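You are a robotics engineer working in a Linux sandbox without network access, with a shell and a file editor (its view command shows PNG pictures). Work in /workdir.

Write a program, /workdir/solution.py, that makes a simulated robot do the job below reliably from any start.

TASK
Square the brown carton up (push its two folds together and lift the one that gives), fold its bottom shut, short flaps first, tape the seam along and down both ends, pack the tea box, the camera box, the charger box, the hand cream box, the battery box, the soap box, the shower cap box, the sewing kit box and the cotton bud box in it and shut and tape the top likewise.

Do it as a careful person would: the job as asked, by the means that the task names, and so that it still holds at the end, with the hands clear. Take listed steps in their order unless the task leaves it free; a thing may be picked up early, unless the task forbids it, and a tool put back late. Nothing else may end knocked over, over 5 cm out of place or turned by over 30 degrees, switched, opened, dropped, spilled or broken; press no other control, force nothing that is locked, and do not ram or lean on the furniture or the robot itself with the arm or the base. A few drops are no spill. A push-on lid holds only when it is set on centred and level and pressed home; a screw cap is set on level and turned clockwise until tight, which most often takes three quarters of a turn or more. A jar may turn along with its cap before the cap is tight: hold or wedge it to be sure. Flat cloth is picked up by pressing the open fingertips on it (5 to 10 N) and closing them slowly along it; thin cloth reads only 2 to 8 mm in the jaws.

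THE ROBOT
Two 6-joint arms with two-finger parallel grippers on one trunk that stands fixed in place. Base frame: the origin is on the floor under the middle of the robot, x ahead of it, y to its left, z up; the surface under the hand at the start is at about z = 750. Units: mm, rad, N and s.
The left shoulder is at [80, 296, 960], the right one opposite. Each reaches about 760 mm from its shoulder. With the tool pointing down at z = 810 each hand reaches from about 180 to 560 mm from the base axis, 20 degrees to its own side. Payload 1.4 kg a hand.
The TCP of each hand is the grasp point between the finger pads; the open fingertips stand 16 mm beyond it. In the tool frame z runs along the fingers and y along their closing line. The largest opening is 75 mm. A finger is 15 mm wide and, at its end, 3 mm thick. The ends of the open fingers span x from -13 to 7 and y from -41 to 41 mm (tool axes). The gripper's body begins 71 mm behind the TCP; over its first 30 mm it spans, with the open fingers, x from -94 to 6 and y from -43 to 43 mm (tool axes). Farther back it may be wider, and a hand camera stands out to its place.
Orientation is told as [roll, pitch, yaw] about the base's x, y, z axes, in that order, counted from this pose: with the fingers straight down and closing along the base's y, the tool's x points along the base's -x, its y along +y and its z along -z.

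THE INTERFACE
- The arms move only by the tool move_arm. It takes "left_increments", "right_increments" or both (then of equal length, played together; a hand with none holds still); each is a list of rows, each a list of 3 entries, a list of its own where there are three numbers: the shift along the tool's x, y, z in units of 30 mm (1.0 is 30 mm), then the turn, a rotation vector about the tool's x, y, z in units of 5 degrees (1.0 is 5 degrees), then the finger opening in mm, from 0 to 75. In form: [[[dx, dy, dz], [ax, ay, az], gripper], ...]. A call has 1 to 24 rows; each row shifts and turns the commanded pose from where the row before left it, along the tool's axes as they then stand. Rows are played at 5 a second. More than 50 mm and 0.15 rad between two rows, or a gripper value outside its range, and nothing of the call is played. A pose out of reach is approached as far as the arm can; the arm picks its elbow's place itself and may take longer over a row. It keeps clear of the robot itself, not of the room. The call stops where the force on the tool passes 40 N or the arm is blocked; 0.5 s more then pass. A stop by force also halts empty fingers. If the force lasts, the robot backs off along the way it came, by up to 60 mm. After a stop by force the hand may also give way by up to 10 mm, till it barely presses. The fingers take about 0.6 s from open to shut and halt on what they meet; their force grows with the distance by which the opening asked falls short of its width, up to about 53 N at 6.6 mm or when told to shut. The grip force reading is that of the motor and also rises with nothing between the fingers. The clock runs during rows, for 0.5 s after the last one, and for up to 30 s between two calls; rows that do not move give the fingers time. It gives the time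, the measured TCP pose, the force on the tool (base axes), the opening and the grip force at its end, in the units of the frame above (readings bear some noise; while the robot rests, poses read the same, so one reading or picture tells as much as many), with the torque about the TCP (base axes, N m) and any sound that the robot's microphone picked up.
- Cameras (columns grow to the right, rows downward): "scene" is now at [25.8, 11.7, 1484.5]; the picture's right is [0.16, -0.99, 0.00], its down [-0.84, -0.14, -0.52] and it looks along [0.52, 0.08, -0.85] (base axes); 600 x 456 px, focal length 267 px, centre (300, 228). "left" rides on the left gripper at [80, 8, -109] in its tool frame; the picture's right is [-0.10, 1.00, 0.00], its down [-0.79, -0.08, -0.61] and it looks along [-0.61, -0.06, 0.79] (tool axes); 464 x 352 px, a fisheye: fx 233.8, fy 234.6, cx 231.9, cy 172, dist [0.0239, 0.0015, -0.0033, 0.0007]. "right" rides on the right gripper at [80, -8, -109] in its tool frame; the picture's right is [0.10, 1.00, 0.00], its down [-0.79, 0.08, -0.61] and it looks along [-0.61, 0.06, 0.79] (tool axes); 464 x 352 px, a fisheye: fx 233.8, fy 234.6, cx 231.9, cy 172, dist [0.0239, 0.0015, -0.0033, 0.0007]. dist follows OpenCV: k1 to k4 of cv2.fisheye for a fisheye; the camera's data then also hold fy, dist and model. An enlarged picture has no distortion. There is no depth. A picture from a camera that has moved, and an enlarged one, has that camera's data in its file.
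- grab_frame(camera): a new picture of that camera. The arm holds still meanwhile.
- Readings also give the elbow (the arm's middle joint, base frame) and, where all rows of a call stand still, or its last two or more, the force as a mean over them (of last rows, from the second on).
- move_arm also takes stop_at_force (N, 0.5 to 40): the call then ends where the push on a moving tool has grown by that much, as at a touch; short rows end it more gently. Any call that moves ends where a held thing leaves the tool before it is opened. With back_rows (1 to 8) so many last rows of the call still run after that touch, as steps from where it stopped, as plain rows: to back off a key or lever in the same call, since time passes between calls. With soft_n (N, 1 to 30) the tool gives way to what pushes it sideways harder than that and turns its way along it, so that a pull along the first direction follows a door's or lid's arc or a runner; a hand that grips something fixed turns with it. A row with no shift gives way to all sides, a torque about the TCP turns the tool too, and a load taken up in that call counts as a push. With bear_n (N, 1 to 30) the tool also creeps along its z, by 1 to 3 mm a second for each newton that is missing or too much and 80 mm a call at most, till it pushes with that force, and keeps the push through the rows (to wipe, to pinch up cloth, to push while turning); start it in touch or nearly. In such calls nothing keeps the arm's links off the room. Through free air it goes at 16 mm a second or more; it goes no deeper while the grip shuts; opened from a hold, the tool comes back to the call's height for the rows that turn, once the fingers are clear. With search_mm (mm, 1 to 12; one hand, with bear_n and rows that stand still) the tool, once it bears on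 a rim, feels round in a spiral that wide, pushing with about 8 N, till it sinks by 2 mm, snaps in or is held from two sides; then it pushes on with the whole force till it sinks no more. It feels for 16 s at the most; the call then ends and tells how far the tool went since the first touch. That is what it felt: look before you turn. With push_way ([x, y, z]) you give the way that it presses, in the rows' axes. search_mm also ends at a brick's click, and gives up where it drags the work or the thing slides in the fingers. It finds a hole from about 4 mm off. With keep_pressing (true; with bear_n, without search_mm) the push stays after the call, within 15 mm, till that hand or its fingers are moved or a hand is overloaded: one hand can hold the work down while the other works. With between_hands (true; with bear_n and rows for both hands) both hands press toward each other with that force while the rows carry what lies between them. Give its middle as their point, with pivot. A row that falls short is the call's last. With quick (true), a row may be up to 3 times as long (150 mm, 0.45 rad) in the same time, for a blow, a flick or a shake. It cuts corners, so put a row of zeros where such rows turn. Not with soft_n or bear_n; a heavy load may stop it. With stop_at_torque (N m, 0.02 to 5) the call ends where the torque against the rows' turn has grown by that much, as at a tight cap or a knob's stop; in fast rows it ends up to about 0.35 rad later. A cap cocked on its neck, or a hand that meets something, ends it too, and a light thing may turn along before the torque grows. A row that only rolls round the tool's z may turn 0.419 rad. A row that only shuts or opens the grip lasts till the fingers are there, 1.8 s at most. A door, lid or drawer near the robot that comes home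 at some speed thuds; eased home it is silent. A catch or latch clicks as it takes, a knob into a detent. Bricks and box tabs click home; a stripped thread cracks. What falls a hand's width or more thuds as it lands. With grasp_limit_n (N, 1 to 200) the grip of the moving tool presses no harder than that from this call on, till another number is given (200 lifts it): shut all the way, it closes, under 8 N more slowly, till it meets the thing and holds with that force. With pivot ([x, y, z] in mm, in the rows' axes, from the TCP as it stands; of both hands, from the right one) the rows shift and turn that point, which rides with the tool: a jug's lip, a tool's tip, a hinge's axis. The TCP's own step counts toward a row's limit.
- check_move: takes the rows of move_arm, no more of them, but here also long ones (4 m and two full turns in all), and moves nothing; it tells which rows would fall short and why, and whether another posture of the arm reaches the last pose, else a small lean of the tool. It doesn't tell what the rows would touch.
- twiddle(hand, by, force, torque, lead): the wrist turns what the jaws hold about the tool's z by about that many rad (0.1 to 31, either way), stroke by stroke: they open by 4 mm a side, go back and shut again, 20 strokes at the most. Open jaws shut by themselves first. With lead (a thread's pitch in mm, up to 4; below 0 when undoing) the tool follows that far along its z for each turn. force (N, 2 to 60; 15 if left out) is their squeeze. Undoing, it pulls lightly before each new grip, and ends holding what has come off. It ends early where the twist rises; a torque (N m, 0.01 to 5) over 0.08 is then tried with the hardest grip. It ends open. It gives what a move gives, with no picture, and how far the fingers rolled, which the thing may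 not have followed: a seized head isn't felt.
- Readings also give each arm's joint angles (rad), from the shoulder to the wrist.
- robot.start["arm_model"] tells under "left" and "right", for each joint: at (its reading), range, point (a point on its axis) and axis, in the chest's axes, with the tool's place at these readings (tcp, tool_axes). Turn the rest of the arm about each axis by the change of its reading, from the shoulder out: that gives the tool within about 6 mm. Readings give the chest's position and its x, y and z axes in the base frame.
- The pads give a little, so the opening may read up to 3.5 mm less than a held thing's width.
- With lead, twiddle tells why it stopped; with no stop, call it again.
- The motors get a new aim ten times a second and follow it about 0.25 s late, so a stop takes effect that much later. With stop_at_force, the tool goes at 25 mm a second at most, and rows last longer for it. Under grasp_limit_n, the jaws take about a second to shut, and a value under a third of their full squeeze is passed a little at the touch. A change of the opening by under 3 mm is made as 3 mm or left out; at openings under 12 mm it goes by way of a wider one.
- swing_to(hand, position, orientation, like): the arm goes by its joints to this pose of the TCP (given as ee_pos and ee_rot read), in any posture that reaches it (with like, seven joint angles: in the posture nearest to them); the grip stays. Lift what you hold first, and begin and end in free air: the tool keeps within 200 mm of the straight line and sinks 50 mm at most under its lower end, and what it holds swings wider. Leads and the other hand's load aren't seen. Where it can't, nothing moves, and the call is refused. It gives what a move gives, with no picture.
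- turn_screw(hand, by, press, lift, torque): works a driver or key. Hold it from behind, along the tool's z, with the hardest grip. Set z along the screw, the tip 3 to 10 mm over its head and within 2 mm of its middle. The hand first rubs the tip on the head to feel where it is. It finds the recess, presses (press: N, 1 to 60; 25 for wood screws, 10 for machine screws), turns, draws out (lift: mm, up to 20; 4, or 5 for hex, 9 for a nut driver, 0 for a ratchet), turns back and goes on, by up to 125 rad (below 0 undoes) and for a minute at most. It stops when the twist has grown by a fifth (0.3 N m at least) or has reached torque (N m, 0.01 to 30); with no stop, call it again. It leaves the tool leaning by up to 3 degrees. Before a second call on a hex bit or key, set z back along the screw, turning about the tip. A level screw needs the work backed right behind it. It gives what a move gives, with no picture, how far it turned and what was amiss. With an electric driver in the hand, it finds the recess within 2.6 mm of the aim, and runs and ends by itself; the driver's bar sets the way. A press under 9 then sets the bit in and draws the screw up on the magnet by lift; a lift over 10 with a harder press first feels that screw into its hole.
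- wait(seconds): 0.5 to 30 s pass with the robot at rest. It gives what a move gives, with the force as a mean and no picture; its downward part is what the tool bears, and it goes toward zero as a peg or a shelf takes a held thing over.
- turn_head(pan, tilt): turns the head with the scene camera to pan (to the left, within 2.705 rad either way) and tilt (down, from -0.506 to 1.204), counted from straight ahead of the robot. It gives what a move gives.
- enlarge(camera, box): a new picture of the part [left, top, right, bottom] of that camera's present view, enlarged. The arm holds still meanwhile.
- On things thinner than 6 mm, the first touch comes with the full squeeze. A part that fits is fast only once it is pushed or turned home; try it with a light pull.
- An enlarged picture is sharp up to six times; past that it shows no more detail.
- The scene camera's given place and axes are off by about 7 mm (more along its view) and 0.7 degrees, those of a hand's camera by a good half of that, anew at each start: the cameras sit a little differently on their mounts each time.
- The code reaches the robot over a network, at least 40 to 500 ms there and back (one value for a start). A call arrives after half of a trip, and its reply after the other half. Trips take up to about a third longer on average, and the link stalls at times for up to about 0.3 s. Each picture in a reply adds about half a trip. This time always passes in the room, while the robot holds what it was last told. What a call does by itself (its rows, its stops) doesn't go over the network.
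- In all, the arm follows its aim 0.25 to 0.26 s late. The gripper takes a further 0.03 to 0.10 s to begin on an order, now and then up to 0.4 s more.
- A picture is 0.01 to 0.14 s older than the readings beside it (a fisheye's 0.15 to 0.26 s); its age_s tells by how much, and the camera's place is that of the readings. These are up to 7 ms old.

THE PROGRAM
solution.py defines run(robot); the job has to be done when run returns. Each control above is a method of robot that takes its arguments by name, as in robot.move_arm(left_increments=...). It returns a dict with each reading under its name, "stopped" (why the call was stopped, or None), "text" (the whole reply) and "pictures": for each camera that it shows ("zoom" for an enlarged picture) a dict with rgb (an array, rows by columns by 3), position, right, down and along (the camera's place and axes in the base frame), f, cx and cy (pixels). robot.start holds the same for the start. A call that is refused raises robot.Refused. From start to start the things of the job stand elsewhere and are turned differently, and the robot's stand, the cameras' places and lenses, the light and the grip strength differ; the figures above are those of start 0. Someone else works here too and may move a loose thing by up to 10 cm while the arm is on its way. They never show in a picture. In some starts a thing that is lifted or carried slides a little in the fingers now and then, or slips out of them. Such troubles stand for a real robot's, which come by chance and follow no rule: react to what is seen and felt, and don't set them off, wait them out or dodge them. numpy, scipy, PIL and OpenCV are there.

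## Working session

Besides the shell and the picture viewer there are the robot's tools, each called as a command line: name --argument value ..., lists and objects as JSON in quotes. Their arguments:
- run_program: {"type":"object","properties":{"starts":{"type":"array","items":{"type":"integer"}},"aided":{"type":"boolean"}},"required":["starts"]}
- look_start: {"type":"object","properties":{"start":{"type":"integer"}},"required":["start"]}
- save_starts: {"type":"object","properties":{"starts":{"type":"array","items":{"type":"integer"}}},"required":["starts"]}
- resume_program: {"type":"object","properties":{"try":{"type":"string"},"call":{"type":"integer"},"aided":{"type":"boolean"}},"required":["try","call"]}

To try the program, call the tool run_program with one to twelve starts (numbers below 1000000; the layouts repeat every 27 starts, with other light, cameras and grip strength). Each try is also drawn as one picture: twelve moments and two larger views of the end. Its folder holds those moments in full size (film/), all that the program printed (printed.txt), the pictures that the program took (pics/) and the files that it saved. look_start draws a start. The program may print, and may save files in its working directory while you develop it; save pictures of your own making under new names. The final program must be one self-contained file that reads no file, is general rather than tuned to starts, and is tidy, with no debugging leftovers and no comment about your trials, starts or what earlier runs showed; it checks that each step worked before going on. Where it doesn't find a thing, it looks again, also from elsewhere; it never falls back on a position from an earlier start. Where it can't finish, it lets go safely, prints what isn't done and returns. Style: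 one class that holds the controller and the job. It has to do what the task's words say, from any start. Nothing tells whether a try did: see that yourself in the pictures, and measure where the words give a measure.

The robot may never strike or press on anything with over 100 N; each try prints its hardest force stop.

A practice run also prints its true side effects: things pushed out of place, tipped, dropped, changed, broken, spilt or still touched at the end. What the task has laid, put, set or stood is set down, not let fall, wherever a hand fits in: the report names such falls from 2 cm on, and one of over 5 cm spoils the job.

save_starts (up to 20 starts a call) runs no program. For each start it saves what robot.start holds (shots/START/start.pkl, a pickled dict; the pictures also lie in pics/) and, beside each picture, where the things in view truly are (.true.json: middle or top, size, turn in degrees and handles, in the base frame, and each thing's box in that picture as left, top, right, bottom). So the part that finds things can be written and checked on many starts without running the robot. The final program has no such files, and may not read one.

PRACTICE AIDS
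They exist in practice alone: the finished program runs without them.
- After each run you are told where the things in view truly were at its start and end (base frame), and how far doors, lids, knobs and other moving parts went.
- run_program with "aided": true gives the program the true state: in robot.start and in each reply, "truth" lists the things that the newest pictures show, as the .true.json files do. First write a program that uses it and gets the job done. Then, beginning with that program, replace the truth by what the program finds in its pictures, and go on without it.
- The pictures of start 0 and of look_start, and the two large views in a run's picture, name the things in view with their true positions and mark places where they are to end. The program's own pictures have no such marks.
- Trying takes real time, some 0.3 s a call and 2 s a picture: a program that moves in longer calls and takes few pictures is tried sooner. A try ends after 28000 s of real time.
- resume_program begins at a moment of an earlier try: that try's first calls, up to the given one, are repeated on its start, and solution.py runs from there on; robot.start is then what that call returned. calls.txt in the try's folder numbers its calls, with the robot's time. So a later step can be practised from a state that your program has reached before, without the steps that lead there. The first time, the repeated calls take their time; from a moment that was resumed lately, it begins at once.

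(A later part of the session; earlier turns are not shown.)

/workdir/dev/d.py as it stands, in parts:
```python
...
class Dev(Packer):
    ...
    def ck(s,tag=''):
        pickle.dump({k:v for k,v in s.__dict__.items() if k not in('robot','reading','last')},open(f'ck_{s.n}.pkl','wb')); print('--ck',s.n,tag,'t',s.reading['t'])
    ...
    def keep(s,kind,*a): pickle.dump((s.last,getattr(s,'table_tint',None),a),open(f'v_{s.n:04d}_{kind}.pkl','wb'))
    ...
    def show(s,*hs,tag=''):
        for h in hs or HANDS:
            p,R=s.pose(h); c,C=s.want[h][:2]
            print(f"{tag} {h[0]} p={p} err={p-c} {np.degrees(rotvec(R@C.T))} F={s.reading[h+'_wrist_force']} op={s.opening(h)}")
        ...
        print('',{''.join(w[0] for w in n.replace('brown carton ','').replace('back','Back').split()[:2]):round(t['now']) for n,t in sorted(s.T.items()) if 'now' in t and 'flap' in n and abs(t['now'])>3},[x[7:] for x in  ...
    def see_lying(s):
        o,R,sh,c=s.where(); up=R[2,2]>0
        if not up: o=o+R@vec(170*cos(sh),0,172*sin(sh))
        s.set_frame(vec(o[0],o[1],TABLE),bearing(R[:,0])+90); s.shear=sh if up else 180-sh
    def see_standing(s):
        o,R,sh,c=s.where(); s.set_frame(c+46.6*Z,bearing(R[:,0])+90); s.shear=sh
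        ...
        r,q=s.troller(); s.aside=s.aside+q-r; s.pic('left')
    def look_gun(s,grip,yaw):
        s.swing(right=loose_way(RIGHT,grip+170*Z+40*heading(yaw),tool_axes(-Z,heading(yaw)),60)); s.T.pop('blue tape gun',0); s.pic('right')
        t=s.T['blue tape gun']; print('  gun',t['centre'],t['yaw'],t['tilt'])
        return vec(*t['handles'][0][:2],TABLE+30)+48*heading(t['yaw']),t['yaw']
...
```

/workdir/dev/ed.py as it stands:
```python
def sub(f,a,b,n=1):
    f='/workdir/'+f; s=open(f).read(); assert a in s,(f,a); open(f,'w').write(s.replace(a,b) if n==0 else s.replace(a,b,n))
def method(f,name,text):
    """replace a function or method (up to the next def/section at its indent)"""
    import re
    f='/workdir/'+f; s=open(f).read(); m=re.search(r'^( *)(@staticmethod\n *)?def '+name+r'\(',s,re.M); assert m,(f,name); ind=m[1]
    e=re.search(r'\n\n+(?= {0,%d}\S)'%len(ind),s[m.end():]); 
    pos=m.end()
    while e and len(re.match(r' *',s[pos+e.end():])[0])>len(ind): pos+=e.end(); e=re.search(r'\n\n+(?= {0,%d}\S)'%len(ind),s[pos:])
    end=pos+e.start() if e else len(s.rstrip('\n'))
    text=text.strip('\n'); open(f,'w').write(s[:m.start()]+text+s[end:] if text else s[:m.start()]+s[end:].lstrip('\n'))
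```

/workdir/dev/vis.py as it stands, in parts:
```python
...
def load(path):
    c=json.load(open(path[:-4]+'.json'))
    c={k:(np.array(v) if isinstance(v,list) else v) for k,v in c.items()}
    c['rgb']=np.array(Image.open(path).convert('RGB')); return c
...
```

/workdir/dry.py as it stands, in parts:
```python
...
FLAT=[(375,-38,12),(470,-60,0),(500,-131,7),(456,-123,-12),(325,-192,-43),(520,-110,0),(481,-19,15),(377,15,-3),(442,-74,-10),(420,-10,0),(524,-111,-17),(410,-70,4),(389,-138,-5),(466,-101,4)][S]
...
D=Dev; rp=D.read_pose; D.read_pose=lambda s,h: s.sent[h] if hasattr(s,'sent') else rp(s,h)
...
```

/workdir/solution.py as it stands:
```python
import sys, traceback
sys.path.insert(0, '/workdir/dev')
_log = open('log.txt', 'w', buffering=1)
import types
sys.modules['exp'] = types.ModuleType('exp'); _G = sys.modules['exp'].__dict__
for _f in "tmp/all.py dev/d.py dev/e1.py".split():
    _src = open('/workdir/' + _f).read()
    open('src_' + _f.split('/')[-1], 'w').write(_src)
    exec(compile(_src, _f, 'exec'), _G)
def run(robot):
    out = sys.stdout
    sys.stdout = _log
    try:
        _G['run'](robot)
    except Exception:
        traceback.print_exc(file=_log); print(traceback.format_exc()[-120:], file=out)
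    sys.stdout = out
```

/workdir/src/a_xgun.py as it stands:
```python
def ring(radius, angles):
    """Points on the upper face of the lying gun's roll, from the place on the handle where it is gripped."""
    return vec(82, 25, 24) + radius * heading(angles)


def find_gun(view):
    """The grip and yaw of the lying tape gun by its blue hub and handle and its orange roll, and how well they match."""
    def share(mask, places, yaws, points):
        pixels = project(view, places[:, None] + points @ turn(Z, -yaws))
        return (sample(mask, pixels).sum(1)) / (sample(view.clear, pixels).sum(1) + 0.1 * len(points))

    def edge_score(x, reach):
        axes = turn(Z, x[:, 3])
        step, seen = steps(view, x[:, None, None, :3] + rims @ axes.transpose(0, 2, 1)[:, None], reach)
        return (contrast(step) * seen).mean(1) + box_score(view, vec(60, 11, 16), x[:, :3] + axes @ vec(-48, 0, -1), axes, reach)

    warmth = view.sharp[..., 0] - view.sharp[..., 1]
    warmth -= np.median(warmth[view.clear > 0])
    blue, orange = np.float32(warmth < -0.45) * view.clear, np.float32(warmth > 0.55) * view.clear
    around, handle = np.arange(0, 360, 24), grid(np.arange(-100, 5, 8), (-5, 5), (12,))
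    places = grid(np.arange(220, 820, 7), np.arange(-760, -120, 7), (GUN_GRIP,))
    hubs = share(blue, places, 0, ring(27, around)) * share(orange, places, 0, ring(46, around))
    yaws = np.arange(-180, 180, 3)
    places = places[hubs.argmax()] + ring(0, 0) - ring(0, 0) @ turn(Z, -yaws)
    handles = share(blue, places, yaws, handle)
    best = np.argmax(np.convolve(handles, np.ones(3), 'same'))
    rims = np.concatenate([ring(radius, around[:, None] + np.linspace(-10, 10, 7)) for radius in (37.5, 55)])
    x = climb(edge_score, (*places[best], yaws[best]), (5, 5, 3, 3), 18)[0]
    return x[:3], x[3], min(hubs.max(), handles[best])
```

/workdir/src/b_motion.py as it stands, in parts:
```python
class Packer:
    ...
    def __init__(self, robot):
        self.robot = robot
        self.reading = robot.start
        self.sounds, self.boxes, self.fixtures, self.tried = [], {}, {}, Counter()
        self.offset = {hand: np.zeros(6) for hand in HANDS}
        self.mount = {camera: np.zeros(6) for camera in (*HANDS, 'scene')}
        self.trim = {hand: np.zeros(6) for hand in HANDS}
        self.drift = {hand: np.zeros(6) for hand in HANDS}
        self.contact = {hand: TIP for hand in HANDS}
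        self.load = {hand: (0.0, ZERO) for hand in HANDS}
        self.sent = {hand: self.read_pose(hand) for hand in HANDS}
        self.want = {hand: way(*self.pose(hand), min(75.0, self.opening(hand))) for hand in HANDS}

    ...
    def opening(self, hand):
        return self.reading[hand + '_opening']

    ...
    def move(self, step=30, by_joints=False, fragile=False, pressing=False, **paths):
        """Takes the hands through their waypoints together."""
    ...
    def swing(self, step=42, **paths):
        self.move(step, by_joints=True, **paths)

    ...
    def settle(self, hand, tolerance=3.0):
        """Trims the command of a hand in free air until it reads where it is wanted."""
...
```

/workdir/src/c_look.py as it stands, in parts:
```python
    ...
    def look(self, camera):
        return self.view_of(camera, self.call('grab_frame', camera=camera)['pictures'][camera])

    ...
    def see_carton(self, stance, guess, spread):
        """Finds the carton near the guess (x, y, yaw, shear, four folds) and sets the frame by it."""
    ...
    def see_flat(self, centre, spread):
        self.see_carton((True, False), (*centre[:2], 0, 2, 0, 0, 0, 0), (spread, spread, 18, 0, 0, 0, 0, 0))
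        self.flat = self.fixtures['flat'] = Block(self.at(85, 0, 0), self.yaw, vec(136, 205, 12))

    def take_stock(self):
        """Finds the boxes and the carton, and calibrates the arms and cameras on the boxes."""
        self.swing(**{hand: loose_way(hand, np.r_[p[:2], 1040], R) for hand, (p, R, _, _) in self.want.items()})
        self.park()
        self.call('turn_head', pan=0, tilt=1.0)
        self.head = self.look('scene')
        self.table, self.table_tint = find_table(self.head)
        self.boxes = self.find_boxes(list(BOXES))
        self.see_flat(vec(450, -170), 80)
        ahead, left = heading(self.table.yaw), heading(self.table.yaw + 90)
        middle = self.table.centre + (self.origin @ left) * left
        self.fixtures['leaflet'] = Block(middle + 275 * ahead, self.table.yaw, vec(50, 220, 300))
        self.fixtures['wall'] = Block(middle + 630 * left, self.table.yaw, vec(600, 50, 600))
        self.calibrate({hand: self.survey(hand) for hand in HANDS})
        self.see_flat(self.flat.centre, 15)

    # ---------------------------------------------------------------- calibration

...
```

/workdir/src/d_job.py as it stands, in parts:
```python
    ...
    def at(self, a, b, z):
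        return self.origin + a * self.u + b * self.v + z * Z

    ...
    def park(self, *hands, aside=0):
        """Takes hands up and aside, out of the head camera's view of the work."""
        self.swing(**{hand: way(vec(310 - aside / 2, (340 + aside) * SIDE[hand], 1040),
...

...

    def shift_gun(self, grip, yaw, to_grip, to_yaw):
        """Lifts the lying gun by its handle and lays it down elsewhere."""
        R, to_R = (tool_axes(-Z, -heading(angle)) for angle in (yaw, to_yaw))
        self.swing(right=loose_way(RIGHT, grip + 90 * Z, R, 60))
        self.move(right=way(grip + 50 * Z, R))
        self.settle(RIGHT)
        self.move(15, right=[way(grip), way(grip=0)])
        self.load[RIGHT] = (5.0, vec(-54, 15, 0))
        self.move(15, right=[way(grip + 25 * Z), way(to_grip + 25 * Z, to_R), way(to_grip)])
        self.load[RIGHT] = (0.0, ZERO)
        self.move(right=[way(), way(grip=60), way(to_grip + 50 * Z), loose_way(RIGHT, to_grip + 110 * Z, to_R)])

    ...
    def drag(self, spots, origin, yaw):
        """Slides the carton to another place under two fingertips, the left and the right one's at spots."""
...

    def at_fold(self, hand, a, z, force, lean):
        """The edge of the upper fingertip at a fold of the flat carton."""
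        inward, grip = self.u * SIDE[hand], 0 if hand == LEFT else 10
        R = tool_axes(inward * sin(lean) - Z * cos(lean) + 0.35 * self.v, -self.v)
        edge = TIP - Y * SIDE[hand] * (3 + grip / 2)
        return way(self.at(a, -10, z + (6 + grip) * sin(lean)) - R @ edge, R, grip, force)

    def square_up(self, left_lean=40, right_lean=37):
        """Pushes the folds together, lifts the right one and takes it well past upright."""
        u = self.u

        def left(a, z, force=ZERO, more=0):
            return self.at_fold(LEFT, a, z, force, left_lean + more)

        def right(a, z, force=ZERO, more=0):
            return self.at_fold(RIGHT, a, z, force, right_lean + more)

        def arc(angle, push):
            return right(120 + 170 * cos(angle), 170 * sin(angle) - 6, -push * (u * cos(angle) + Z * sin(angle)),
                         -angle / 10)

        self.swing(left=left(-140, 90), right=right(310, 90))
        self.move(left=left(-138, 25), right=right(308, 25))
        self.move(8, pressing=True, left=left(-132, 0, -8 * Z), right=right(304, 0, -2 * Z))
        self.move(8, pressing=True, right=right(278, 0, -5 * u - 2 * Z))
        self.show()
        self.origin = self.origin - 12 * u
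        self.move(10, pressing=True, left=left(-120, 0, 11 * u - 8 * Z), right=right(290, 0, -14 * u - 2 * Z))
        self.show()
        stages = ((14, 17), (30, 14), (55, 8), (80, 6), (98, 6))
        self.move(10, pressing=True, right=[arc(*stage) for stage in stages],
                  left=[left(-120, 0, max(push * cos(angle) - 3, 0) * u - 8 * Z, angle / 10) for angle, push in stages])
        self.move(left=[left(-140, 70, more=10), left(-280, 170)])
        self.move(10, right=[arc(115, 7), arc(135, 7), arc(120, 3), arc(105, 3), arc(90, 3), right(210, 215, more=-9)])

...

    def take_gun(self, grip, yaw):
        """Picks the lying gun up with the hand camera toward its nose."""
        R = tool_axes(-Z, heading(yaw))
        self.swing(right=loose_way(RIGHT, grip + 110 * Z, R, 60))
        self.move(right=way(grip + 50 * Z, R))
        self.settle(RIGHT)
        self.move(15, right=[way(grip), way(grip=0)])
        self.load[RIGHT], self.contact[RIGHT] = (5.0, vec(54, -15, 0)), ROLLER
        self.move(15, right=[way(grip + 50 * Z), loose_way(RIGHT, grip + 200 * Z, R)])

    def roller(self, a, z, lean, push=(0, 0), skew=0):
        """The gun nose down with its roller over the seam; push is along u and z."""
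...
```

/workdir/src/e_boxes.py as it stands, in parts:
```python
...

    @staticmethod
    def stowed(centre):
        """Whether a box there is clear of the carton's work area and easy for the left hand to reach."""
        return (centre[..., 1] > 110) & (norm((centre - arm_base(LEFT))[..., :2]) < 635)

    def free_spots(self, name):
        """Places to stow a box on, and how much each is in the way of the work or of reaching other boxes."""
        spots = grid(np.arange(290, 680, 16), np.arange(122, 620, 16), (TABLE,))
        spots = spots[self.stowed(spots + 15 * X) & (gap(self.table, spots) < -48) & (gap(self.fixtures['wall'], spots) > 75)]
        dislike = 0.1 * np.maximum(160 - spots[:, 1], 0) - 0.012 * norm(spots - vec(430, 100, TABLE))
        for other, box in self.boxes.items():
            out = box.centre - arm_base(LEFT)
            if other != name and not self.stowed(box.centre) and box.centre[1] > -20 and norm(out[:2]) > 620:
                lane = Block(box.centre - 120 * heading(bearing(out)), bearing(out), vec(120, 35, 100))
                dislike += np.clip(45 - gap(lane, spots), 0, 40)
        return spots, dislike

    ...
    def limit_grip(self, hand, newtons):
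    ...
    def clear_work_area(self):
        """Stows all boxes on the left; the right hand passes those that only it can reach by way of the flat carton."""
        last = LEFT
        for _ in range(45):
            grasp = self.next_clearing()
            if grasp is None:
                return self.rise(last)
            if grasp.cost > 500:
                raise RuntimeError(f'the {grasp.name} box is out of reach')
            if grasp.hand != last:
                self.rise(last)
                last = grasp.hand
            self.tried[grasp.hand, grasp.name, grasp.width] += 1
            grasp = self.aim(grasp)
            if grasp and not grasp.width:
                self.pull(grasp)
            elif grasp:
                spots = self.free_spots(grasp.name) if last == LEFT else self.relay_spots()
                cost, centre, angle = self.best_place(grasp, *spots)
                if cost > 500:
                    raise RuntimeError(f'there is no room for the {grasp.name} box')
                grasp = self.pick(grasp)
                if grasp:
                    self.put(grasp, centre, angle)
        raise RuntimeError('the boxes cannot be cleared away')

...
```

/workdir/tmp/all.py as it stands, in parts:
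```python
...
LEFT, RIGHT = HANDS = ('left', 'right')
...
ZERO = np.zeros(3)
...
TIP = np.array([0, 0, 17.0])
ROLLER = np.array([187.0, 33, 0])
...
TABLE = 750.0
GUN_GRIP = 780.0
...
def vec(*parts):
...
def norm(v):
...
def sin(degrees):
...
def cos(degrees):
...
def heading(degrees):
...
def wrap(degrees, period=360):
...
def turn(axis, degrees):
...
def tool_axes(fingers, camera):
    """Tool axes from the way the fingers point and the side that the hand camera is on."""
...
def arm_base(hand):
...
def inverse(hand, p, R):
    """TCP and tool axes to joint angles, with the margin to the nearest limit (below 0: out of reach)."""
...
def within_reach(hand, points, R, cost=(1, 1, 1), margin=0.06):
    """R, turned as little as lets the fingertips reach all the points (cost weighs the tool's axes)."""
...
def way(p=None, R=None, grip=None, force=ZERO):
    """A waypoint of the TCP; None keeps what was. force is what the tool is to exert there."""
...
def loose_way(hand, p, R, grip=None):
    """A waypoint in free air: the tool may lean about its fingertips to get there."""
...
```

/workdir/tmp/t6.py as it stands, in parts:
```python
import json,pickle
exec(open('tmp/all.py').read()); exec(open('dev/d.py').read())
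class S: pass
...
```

View /workdir/tmp/a.png

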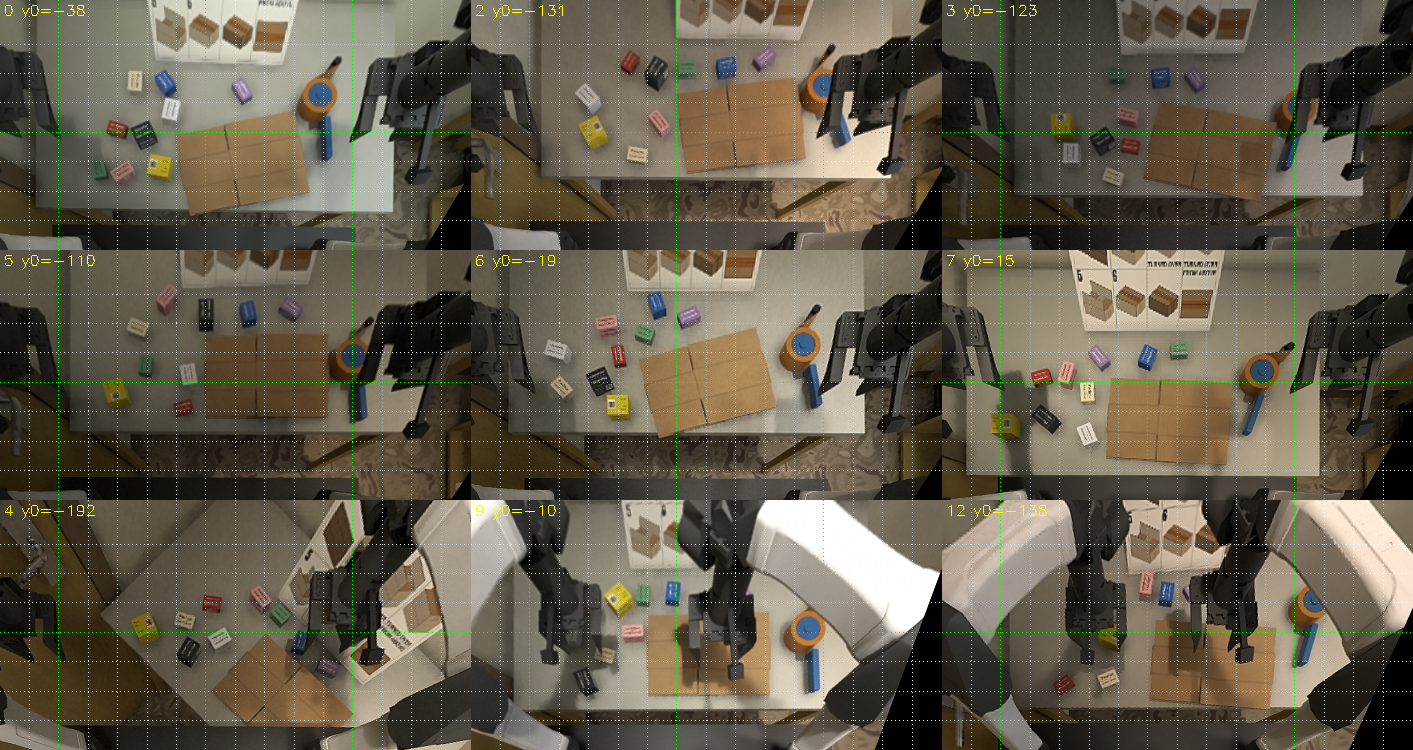

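```bash
cd /workdir && python3 - <<'E'
import sys; sys.path.insert(0,'dev')
from ed import *
sub('src/a_xgun.py','(5, 5, 3, 3), 18)','(5, 5, 0, 3), 15)')
method('src/d_job.py','shift_gun','''
    def see_gun(self, side):
        """Finds the lying gun with the right hand's camera, from above it with the camera on its nose's side or not."""
        for attempt in range(5):
            if self.gun:
                grip, yaw = self.gun
                self.swing(right=loose_way(RIGHT, grip + 150 * Z + 45 * (side > 0) * heading(yaw),
                                           tool_axes(-Z, side * heading(yaw)), 75))
            else:
                self.park(RIGHT, aside=50 * attempt)
            grip, yaw, match = find_gun(self.look(RIGHT))
            self.report_gun(grip, yaw, match)
            expected, self.gun = self.gun, (grip, yaw) if match > 0.3 else None
            if expected and self.gun and norm(grip - expected[0]) < 30 and abs(wrap(yaw - expected[1])) < 15:
                return
        raise RuntimeError('cannot find the tape gun')

    def grasp_gun(self, side):
        """Grasps the lying gun by its handle, with the hand camera on its nose's side (1) or the other (-1)."""
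        self.limit_grip(RIGHT, 200)
        for _ in range(3):
            self.see_gun(side)
            grip, R = self.gun[0], tool_axes(-Z, side * heading(self.gun[1]))
            self.move(right=way(grip + 50 * Z, within_reach(RIGHT, [grip - 17 * Z, grip + 33 * Z], R, (5, 1, 5), 0.02), 60))
            self.settle(RIGHT, 2)
            self.move(15, right=[way(grip), way(grip=0)])
            if self.holds_gun():
                self.load[RIGHT] = (5.0, side * vec(54, -15, 0))
                return
            self.move(right=[way(grip=75), way(grip + 50 * Z)])
        raise RuntimeError('cannot grasp the tape gun')

    def holds_gun(self):
        return abs(self.opening(RIGHT) - 21.5) < 3.5

    def release_gun(self, grip, yaw):
        self.move(10, right=way(grip + 4 * Z))
        self.load[RIGHT], self.contact[RIGHT] = (0.0, ZERO), TIP
        self.move(10, right=[way(grip), way(), way(grip=60), way(grip + 50 * Z)])
        self.move(right=loose_way(RIGHT, grip + 130 * Z, self.want[RIGHT][1]))
        self.gun = grip, yaw

    def shift_gun(self, to_grip, to_yaw):
        """Lifts the lying gun a little and lays it down elsewhere. Gives where it lay."""
        places = []
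        for _ in range(3):
            self.grasp_gun(-1)
            places.append(self.gun)
            to_R = within_reach(RIGHT, [to_grip - 17 * Z, to_grip + 33 * Z], tool_axes(-Z, -heading(to_yaw)), (5, 1, 5), 0.02)
            self.move(15, right=[way(self.gun[0] + 22 * Z), way(to_grip + 22 * Z, to_R)])
            self.release_gun(to_grip, to_yaw)
            self.see_gun(-1)
            if norm(self.gun[0] - to_grip) < 20 and abs(self.gun[1] - to_yaw) < 8:
                return places[0]
        raise RuntimeError('the tape gun does not stay in the hand')

    def set_gun_aside(self):
        """Lays the gun out of the carton's way, turned so that it can be taken the other way round for taping."""
        azimuth = np.degrees(np.arcsin((self.lane - 215) / 450))
        self.gun_rest = np.r_[(arm_base(RIGHT) + 450 * heading(azimuth))[:2], GUN_GRIP], azimuth + 70
        self.gun_home = self.shift_gun(*self.gun_rest)
        self.park(RIGHT)
''')
method('src/d_job.py','take_gun','''
    def take_gun(self):
        """Picks the lying gun up with the hand camera toward its nose."""
        self.grasp_gun(1)
        self.contact[RIGHT] = ROLLER
        grip, R = self.want[RIGHT][:2]
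        self.move(15, right=[way(grip + 50 * Z), loose_way(RIGHT, grip + 200 * Z, R)])
''')
method('src/d_job.py','put_gun','''
    def put_gun(self):
        grip, yaw = self.gun_rest
        R = tool_axes(-Z, heading(yaw))
        self.swing(right=[self.roller(240, 80, 12), loose_way(RIGHT, grip + 200 * Z, R)])
        self.move(right=way(grip + 50 * Z, R))
        self.release_gun(grip, yaw)
''')
sub('src/d_job.py','''    def at_fold(self''','''    def place_flat(self):
        """Slides the flat carton to where both hands reach its folds."""
        place = vec(495, self.lane, TABLE)
        for _ in range(4):
            self.see_flat(self.flat.centre, 30)
            if norm(self.origin - place) < 18 and abs(self.yaw) < 4:
                return
            self.drag([(-70, -20, 8), (220, -20, 8)], place, 0)
            self.flat = self.flat._replace(centre=place - 85 * Y)
            self.park()
        raise RuntimeError('the flat carton does not slide')

    def open_carton(self):
        for attempt in range(5):
            self.place_flat()
            self.square_up()
            self.park()
            self.see_carton((True, False), (*self.at(50, 0, 0)[:2], self.yaw, 50, 0, 0, 0, 0), (20, 30, 5, 30, 0, 0, 0, 0))
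            if self.shear > 50:
                del self.fixtures['flat']
                return
        raise RuntimeError('the carton does not open')

    def at_fold(self''')
sub('src/d_job.py','''        self.show()
''','',0)
sub('src/b_motion.py',"        self.offset = {","        self.gun = None\n        self.offset = {")
sub('src/c_look.py',"""        self.see_flat(self.flat.centre, 15)
""","""        self.see_flat(self.flat.centre, 15)
        self.lane = np.clip(self.origin[1] - 30, -130, -75)
""")
sub('src/e_boxes.py','''    @staticmethod
    def stowed(centre):''','''    def stowed(self, centre):''')
sub('src/e_boxes.py','(centre[..., 1] > 110)','(centre[..., 1] > self.lane + 235)')
sub('src/e_boxes.py','np.arange(122, 620, 16)','np.arange(self.lane + 247, 620, 16)')
sub('src/e_boxes.py','np.maximum(160 - spots[:, 1], 0)','np.maximum(self.lane + 290 - spots[:, 1], 0)')
sub('src/e_boxes.py','''        last = LEFT
''','''        last = LEFT
        for hand in HANDS:
            self.limit_grip(hand, 12)
''')
s=open('dev/d.py').read()
import re
for n in ('see_gun','look_gun','see_lying','see_standing'): method('dev/d.py',n,'') if 0 else None
s=re.sub(r"    def see_gun\(s\):.*?(?=    def note_)","""    def report_gun(s,p,yaw,m):
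        t={t['name']:t for t in s.lasttruth}.get('blue tape gun') if getattr(s,'lasttruth',0) else None
        s.keep('gun',[p+ring(r,np.arange(0,361,10))@turn(Z,-yaw) for r in(37.5,55)]+[p+np.array([[-108,-11,15],[12,-11,15],[12,11,15],[-108,11,15],[-108,-11,15]])@turn(Z,-yaw)])
        print(s.n,'gun',p[:2].round(),round(yaw),f'm={m:.2f}',t and f"err={(p-t['handles'][0]-48*heading(t['yaw']))[:2].round()} {yaw-t['yaw']:.0f} tilt={t['tilt']}")
""",s,flags=re.S)
s=re.sub(r"    def look_gun\(s.*?(?=    def force)","",s,flags=re.S)
s=re.sub(r"    def see_lying\(s.*?(?=    def report_gun)","",s,flags=re.S)
open('dev/d.py','w').write(s)
E
cat > dev/e1.py <<'E'
def run(robot):
    s=Dev(robot); s.take_stock(); s.ck('stock')
    s.set_gun_aside(); s.ck('gun')
    s.clear_work_area(); s.ck('cleared')
    for h in HANDS: s.limit_grip(h,200)
    Dev.moved=1
    s.open_carton(); s.ck('lying')
E
cat > dev/drystub.py <<'E'
GUN={0:(457,-390,3),1:(395,-482,2),2:(495,-535,19),3:(423,-468,-17),5:(425,-492,5),6:(472,-444,9),7:(377,-342,-19)}.get(S,(FLAT[0]-40,FLAT[1]-400,0))
_sg=D.see_gun
def sg(s,side):
    g=s.gun or (vec(*GUN[:2],780)+48*heading(GUN[2]),GUN[2]); G['find_gun']=lambda v:(*g,1); _sg(s,side)
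D.see_gun=sg; D.holds_gun=lambda s:True
_fc=G['fit_carton']
def fc2(v,b,st,x,sp):
    x,i,a=_fc(v,b,st,x,sp)
    if st==(True,False) and 20<x[4]<60: x[4]=72; x[1]+=20
    return x,i,a
G['fit_carton']=fc2
E
for s in 0 2 3 7; do python3 dry.py $s | cut -c1-200; done
```

```text
cha:l0 bat:l6 cot:r8 tea:l10 cot:l14 dry ok
  lean see_gun 865 right [ 12. -12.  -0.]
  tight grasp_gun 882 right 0.01 [ 540. -519.  830.] [-24.  74.  19.  77.  82. -42.]
han:l0 cam:l3 sew:l10 sho:rP18 sho:r17 sho:l12 bat:r20 bat:l12 dry ok
sew:l0 han:l5 sho:l10 cot:r12 bat:rP12 cot:l14 bat:r20 bat:l12   lean drag 931 left [ -0. -24.   0.]
dry ok
bat:l2 sho:r11 sho:l12 dry ok
```

```bash
cd /workdir && python3 - <<'E'
import sys; sys.path.insert(0,'dev')
from ed import *
sub('src/d_job.py','''    def grasp_gun(self, side):''','''    def grasp_gun(self, side, *places):''')
sub('src/d_job.py','''            grip, R = self.gun[0], tool_axes(-Z, side * heading(self.gun[1]))
            self.move(right=way(grip + 50 * Z, within_reach(RIGHT, [grip - 17 * Z, grip + 33 * Z], R, (5, 1, 5), 0.02), 60))
''','''            grip = self.gun[0]
            for lean in range(0, 40, 4):
                poses = [(p + 50 * Z, tool_axes(heading(yaw) * sin(lean) - Z * cos(lean), side * heading(yaw)))
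                         for p, yaw in (self.gun, *places)]
                if side > 0 or min(inverse(RIGHT, *pose)[1] for pose in poses) > 0.05:
                    break
            self.move(right=way(*poses[0], 60))
''')
sub('src/d_job.py','''            self.grasp_gun(-1)
            places.append(self.gun)
            to_R = within_reach(RIGHT, [to_grip - 17 * Z, to_grip + 33 * Z], tool_axes(-Z, -heading(to_yaw)), (5, 1, 5), 0.02)
''','''            self.grasp_gun(-1, (to_grip, to_yaw))
            places.append(self.gun)
            to_R = turn(Z, to_yaw - self.gun[1]) @ self.want[RIGHT][1]
''')
E
for s in 2 6; do python3 dry.py $s | cut -c1-200; done
```

```text
  lean see_gun 865 right [ 12. -12.  -0.]
han:l0 cam:l3 sew:l10 sho:rP18 sho:r17 sho:l12 bat:r20 bat:l12 dry ok
sho:l5 cot:rP17 bat:lP21 bat:rP23 bat:l10 cot:r30 cot:l12 dry ok
```

run_program --starts '[0,2,7,12]' --aided true

```text
start 0: the program ran to its end; ended at 328 s after 213 calls; force stops 0; side effects: none; picture: runs/099_start0/film.png
truly, at the start (base frame, mm): brown carton middle [375.0, -38.0, 752.0], turned -78.0 degrees; tea box middle [364.0, 145.0, 773.0], turned -100.0 degrees; brown carton inside top [331.0, -47.0, 838.0], turned -78.0 degrees; camera box middle [471.0, 197.0, 772.0], turned -64.0 degrees; charger box middle [549.0, 112.0, 767.0], turned 169.0 degrees; hand cream box middle [350.0, 265.0, 768.0], turned 124.0 degrees; battery box middle [645.0, 132.0, 764.0], turned 36.0 degrees; soap box middle [647.0, 230.0, 762.0], turned 177.0 degrees; shower cap box middle [362.0, 346.0, 762.0], turned -168.0 degrees; sewing kit box middle [495.0, 290.0, 760.0], turned 75.0 degrees; cotton bud box middle [628.0, -119.0, 761.0], turned -148.0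 degrees; brown carton front bottom flap middle [283.0, -57.0, 752.0], turned to 0.0 degrees (shut 90.0, open 0.0); brown carton left bottom flap middle [279.0, -22.0, 759.0], turned to 0.0 degrees (shut 90.0, open 0.0); brown carton left wall middle [367.0, -4.0, 759.0], turned to 2.0 degrees (shut 90.0, open 0.0); brown carton back bottom flap middle [317.0, -223.0, 762.0], turned to 0.0 degrees (shut 90.0, open 0.0); brown carton back wall middle [409.0, -204.0, 762.0], turned to 178.0 degrees (shut 90.0, open 0.0)
truly, at the end (base frame, mm): brown carton middle [493.0, -87.0, 752.0], turned -90.0 degrees; tea box middle [472.0, 435.0, 773.0], turned -161.0 degrees; brown carton inside top [449.0, -87.0, 838.0], turned -90.0 degrees; camera box middle [471.0, 201.0, 772.0], turned -64.0 degrees; charger box middle [569.0, 442.0, 767.0], turned -164.0 degrees; hand cream box middle [350.0, 265.0, 768.0], turned 124.0 degrees; battery box middle [328.0, 458.0, 764.0], turned 35.0 degrees; soap box middle [647.0, 230.0, 762.0], turned 177.0 degrees; shower cap box middle [362.0, 346.0, 762.0], turned -168.0 degrees; sewing kit box middle [495.0, 290.0, 760.0], turned 75.0 degrees; cotton bud box middle [663.0, 373.0, 761.0], turned -172.0 degrees; brown carton back bottom flap middle [400.0, -152.0, 912.0], turned to 0.1 degrees (shut 90.0, open 0.0); brown carton right bottom flap middle [403.0, -241.0, 831.0], turned to -0.0 degrees (shut 90.0, open 0.0); brown carton back wall middle [493.0, -152.0, 912.0], turned to 112.6 degrees (shut 90.0, open 0.0); brown carton right wall middle [493.0, -241.0, 831.0], turned to 67.4 degrees (shut 90.0, open 0.0); brown carton back top flap middle [587.0, -152.0, 912.0], turned to 0.1 degrees (shut 90.0, open 0.0)
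truly, parts that move: brown carton front bottom flap turns from 90 (shut) to 0 (open) degrees: 0 at the start, 0 to 0 on the way, 0 at the end; brown carton left bottom flap turns from 90 (shut) to 0 (open) degrees: 0 at the start, 0 to 0 on the way, 0 at the end; brown carton left wall turns from 90 (shut) to 0 (open) degrees: 2 at the start, 2 to 117.9 on the way, 67.4 at the end; brown carton back bottom flap turns from 90 (shut) to 0 (open) degrees: 0 at the start, 0 to 0.1 on the way, 0.1 at the end; brown carton back wall turns from 90 (shut) to 0 (open) degrees: 178 at the start, 62.1 to 178 on the way, 112.6 at the end; brown carton back top flap turns from 90 (shut) to 0 (open) degrees: 0 at the start, 0 to 0.1 on the way, 0.1 at the end; brown carton left top flap turns from 90 (shut) to 0 (open) degrees: 0 at the start, 0 to 0 on the way, 0 at the end; brown carton front top flap turns from 90 (shut) to 0 (open) degrees: 0 at the start, 0 to 0 on the way, 0 at the end

start 2: the program ran to its end; ended at 575 s after 362 calls; force stops 6, the hardest at 40 N; side effects: none; picture: runs/099_start2/film.png
truly, at the start (base frame, mm): tea box middle [472.0, 274.0, 773.0], turned 117.0 degrees; brown carton inside top [455.0, -137.0, 838.0], turned -83.0 degrees; camera box middle [668.0, 70.0, 772.0], turned 149.0 degrees; charger box middle [589.0, 296.0, 767.0], turned -136.0 degrees; hand cream box middle [507.0, 61.0, 768.0], turned 39.0 degrees; battery box middle [697.0, -161.0, 764.0], turned -80.0 degrees; soap box middle [404.0, 134.0, 762.0], turned -99.0 degrees; shower cap box middle [693.0, -30.0, 762.0], turned 91.0 degrees; sewing kit box middle [715.0, 159.0, 760.0], turned 148.0 degrees; brown carton left bottom flap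 middle [406.0, -108.0, 759.0], turned to 0.0 degrees (shut 90.0, open 0.0); brown carton front bottom flap middle [406.0, -143.0, 752.0], turned to 0.0 degrees (shut 90.0, open 0.0); brown carton left wall middle [495.0, -96.0, 759.0], turned to 2.0 degrees (shut 90.0, open 0.0); brown carton back bottom flap middle [428.0, -311.0, 762.0], turned to 0.0 degrees (shut 90.0, open 0.0); brown carton back wall middle [521.0, -300.0, 762.0], turned to 178.0 degrees (shut 90.0, open 0.0); brown carton left top flap middle [584.0, -85.0, 759.0], turned to 0.0 degrees (shut 90.0, open 0.0); brown carton front top flap middle [592.0, -119.0, 752.0], turned to 0.0 degrees (shut 90.0, open 0.0)
truly, at the end (base frame, mm): brown carton middle [493.0, -146.0, 752.0], turned -86.0 degrees; tea box middle [472.0, 274.0, 773.0], turned 117.0 degrees; brown carton inside top [449.0, -149.0, 838.0], turned -86.0 degrees; camera box middle [667.0, 372.0, 772.0], turned -157.0 degrees; charger box middle [589.0, 296.0, 767.0], turned -136.0 degrees; hand cream box middle [540.0, 370.0, 768.0], turned 9.0 degrees; battery box middle [572.0, 200.0, 764.0], turned -10.0 degrees; soap box middle [404.0, 134.0, 762.0], turned -99.0 degrees; shower cap box middle [665.0, 164.0, 762.0], turned 84.0 degrees; sewing kit box middle [419.0, 373.0, 760.0], turned -171.0 degrees; cotton bud box middle [525.0, 130.0, 761.0], turned -21.0 degrees; brown carton back bottom flap middle [412.0, -322.0, 762.0], turned to 0.0 degrees (shut 90.0, open 0.0); brown carton right bottom flap middle [418.0, -357.0, 755.0], turned to -0.0 degrees (shut 90.0, open 0.0); brown carton back wall middle [505.0, -315.0, 762.0], turned to 178.0 degrees (shut 90.0, open 0.0); brown carton front bottom flap middle [400.0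, -152.0, 752.0], turned to 0.0 degrees (shut 90.0, open 0.0); brown carton left bottom flap middle [401.0, -117.0, 758.0], turned to 0.2 degrees (shut 90.0, open 0.0)
truly, parts that move: brown carton left bottom flap turns from 90 (shut) to 0 (open) degrees: 0 at the start, 0 to 0.4 on the way, 0.2 at the end; brown carton front bottom flap turns from 90 (shut) to 0 (open) degrees: 0 at the start, 0 to 0 on the way, 0 at the end; brown carton left wall turns from 90 (shut) to 0 (open) degrees: 2 at the start, 2 to 2 on the way, 2 at the end; brown carton back bottom flap turns from 90 (shut) to 0 (open) degrees: 0 at the start, 0 to 0 on the way, 0 at the end; brown carton back wall turns from 90 (shut) to 0 (open) degrees: 178 at the start, 178 to 178 on the way, 178 at the end; brown carton left top flap turns from 90 (shut) to 0 (open) degrees: 0 at the start, 0 to 0.1 on the way, 0.1 at the end; brown carton front top flap turns from 90 (shut) to 0 (open) degrees: 0 at the start, 0 to 0 on the way, 0 at the end; brown carton back top flap turns from 90 (shut) to 0 (open) degrees: 0 at the start, 0 to 0.4 on the way, 0.4 at the end
  File "dev/e1.py", line 7, in run
  File "tmp/all.py", line 966, in open_carton
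RuntimeError: the carton does not open

start 7: the program ran to its end; ended at 201 s after 113 calls; force stops 0; side effects: none; picture: runs/099_start7/film.png
truly, at the start (base frame, mm): brown carton middle [377.0, 15.0, 752.0], turned -93.0 degrees; tea box middle [345.0, 465.0, 773.0], turned 89.0 degrees; brown carton inside top [332.0, 18.0, 838.0], turned -93.0 degrees; camera box middle [368.0, 332.0, 772.0], turned 51.0 degrees; charger box middle [317.0, 197.0, 767.0], turned 23.0 degrees; hand cream box middle [516.0, 265.0, 768.0], turned -16.0 degrees; battery box middle [578.0, 1.0, 764.0], turned 157.0 degrees; soap box middle [460.0, 199.0, 762.0], turned -177.0 degrees; shower cap box middle [604.0, -104.0, 762.0], turned -87.0 degrees; sewing kit box middle [513.0, 354.0, 760.0], turned -74.0 degrees; cotton bud box middle [579.0, 162.0, 761.0], turned 39.0 degrees; brown carton front bottom flap middle [283.0, 20.0, 752.0], turned to 0.0 degrees (shut 90.0, open 0.0); brown carton left bottom flap middle [289.0, 55.0, 759.0], turned to 0.0 degrees (shut 90.0, open 0.0); brown carton back bottom flap middle [273.0, -149.0, 762.0], turned to 0.0 degrees (shut 90.0, open 0.0); brown carton left wall middle [379.0, 50.0, 759.0], turned to 2.0 degrees (shut 90.0, open 0.0); brown carton back wall middle [367.0, -154.0, 762.0], turned to 178.0 degrees (shut 90.0, open 0.0)
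truly, at the end (base frame, mm): brown carton middle [504.0, -101.0, 752.0], turned -92.0 degrees; tea box middle [345.0, 465.0, 773.0], turned 89.0 degrees; brown carton inside top [459.0, -100.0, 838.0], turned -92.0 degrees; camera box middle [368.0, 332.0, 772.0], turned 51.0 degrees; charger box middle [317.0, 197.0, 767.0], turned 23.0 degrees; hand cream box middle [516.0, 265.0, 768.0], turned -16.0 degrees; battery box middle [611.0, 510.0, 764.0], turned -160.0 degrees; soap box middle [460.0, 199.0, 762.0], turned -177.0 degrees; shower cap box middle [522.0, 515.0, 762.0], turned 24.0 degrees; sewing kit box middle [513.0, 354.0, 760.0], turned -74.0 degrees; cotton bud box middle [579.0, 162.0, 761.0], turned 39.0 degrees; brown carton back bottom flap middle [407.0, -158.0, 914.0], turned to 0.0 degrees (shut 90.0, open 0.0); brown carton right bottom flap middle [407.0, -249.0, 832.0], turned to -0.0 degrees (shut 90.0, open 0.0); brown carton back wall middle [501.0, -162.0, 914.0], turned to 110.9 degrees (shut 90.0, open 0.0); brown carton right wall middle [497.0, -253.0, 833.0], turned to 69.1 degrees (shut 90.0, open 0.0); brown carton back top flap middle [595.0, -166.0, 914.0], turned to 0.0 degrees (shut 90.0, open 0.0)
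truly, parts that move: brown carton front bottom flap turns from 90 (shut) to 0 (open) degrees: 0 at the start, 0 to 0.1 on the way, 0.1 at the end; brown carton left bottom flap turns from 90 (shut) to 0 (open) degrees: 0 at the start, 0 to 0 on the way, 0 at the end; brown carton back bottom flap turns from 90 (shut) to 0 (open) degrees: 0 at the start, 0 to 0 on the way, 0 at the end; brown carton left wall turns from 90 (shut) to 0 (open) degrees: 2 at the start, 2 to 120.4 on the way, 69.2 at the end; brown carton back wall turns from 90 (shut) to 0 (open) degrees: 178 at the start, 59.6 to 178 on the way, 110.9 at the end; brown carton back top flap turns from 90 (shut) to 0 (open) degrees: 0 at the start, 0 to 0 on the way, 0 at the end; brown carton left top flap turns from 90 (shut) to 0 (open) degrees: 0 at the start, 0 to 0 on the way, 0 at the end; brown carton front top flap turns from 90 (shut) to 0 (open) degrees: 0 at the start, 0 to 0 on the way, 0 at the end

start 12: the program ran to its end; ended at 340 s after 181 calls; force stops 0; side effects: none; picture: runs/099_start12/film.png
truly, at the start (base frame, mm): brown carton middle [389.0, -138.0, 752.0], turned -95.0 degrees; tea box middle [466.0, 114.0, 773.0], turned 67.0 degrees; brown carton inside top [345.0, -134.0, 838.0], turned -95.0 degrees; camera box middle [637.0, 215.0, 772.0], turned 79.0 degrees; charger box middle [560.0, 106.0, 767.0], turned -64.0 degrees; hand cream box middle [633.0, 0.0, 768.0], turned 171.0 degrees; battery box middle [612.0, -67.0, 764.0], turned -8.0 degrees; soap box middle [328.0, 126.0, 762.0], turned -68.0 degrees; shower cap box middle [566.0, -294.0, 762.0], turned 160.0 degrees; sewing kit box middle [314.0, 276.0, 760.0], turned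 -55.0 degrees; cotton bud box middle [630.0, -161.0, 761.0], turned 120.0 degrees; brown carton left bottom flap middle [303.0, -95.0, 759.0], turned to 0.0 degrees (shut 90.0, open 0.0); brown carton front bottom flap middle [296.0, -130.0, 752.0], turned to 0.0 degrees (shut 90.0, open 0.0); brown carton left wall middle [392.0, -103.0, 759.0], turned to 2.0 degrees (shut 90.0, open 0.0); brown carton back bottom flap middle [281.0, -299.0, 762.0], turned to 0.0 degrees (shut 90.0, open 0.0); brown carton back wall middle [375.0, -307.0, 762.0], turned to 178.0 degrees (shut 90.0, open 0.0)
truly, at the end (base frame, mm): brown carton middle [496.0, -149.0, 752.0], turned -90.0 degrees; tea box middle [466.0, 119.0, 773.0], turned 66.0 degrees; brown carton inside top [451.0, -148.0, 838.0], turned -90.0 degrees; camera box middle [634.0, 238.0, 772.0], turned 88.0 degrees; charger box middle [560.0, 106.0, 767.0], turned -64.0 degrees; hand cream box middle [569.0, 351.0, 768.0], turned -174.0 degrees; battery box middle [682.0, 351.0, 764.0], turned 4.0 degrees; soap box middle [328.0, 126.0, 762.0], turned -68.0 degrees; shower cap box middle [381.0, 352.0, 762.0], turned -80.0 degrees; sewing kit box middle [314.0, 276.0, 760.0], turned -55.0 degrees; cotton bud box middle [533.0, 272.0, 761.0], turned 178.0 degrees; brown carton back bottom flap middle [401.0, -206.0, 915.0], turned to 0.1 degrees (shut 90.0, open 0.0); brown carton right bottom flap middle [405.0, -299.0, 833.0], turned to -0.0 degrees (shut 90.0, open 0.0); brown carton back wall middle [495.0, -207.0, 915.0], turned to 110.2 degrees (shut 90.0, open 0.0); brown carton right wall middle [494.0, -300.0, 833.0], turned to 69.8 degrees (shut 90.0, open 0.0); brown carton back top flap middle [589.0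, -208.0, 915.0], turned to 0.1 degrees (shut 90.0, open 0.0)
truly, parts that move: brown carton left bottom flap turns from 90 (shut) to 0 (open) degrees: 0 at the start, 0 to 0 on the way, 0 at the end; brown carton front bottom flap turns from 90 (shut) to 0 (open) degrees: 0 at the start, 0 to 0 on the way, 0 at the end; brown carton left wall turns from 90 (shut) to 0 (open) degrees: 2 at the start, 2 to 118.7 on the way, 69.8 at the end; brown carton back bottom flap turns from 90 (shut) to 0 (open) degrees: 0 at the start, 0 to 0.1 on the way, 0.1 at the end; brown carton back wall turns from 90 (shut) to 0 (open) degrees: 178 at the start, 61.3 to 178 on the way, 110.2 at the end; brown carton back top flap turns from 90 (shut) to 0 (open) degrees: 0 at the start, 0 to 0.1 on the way, 0.1 at the end; brown carton left top flap turns from 90 (shut) to 0 (open) degrees: 0 at the start, 0 to 0 on the way, 0 at the end; brown carton front top flap turns from 90 (shut) to 0 (open) degrees: 0 at the start, 0 to 0 on the way, 0 at the end
```

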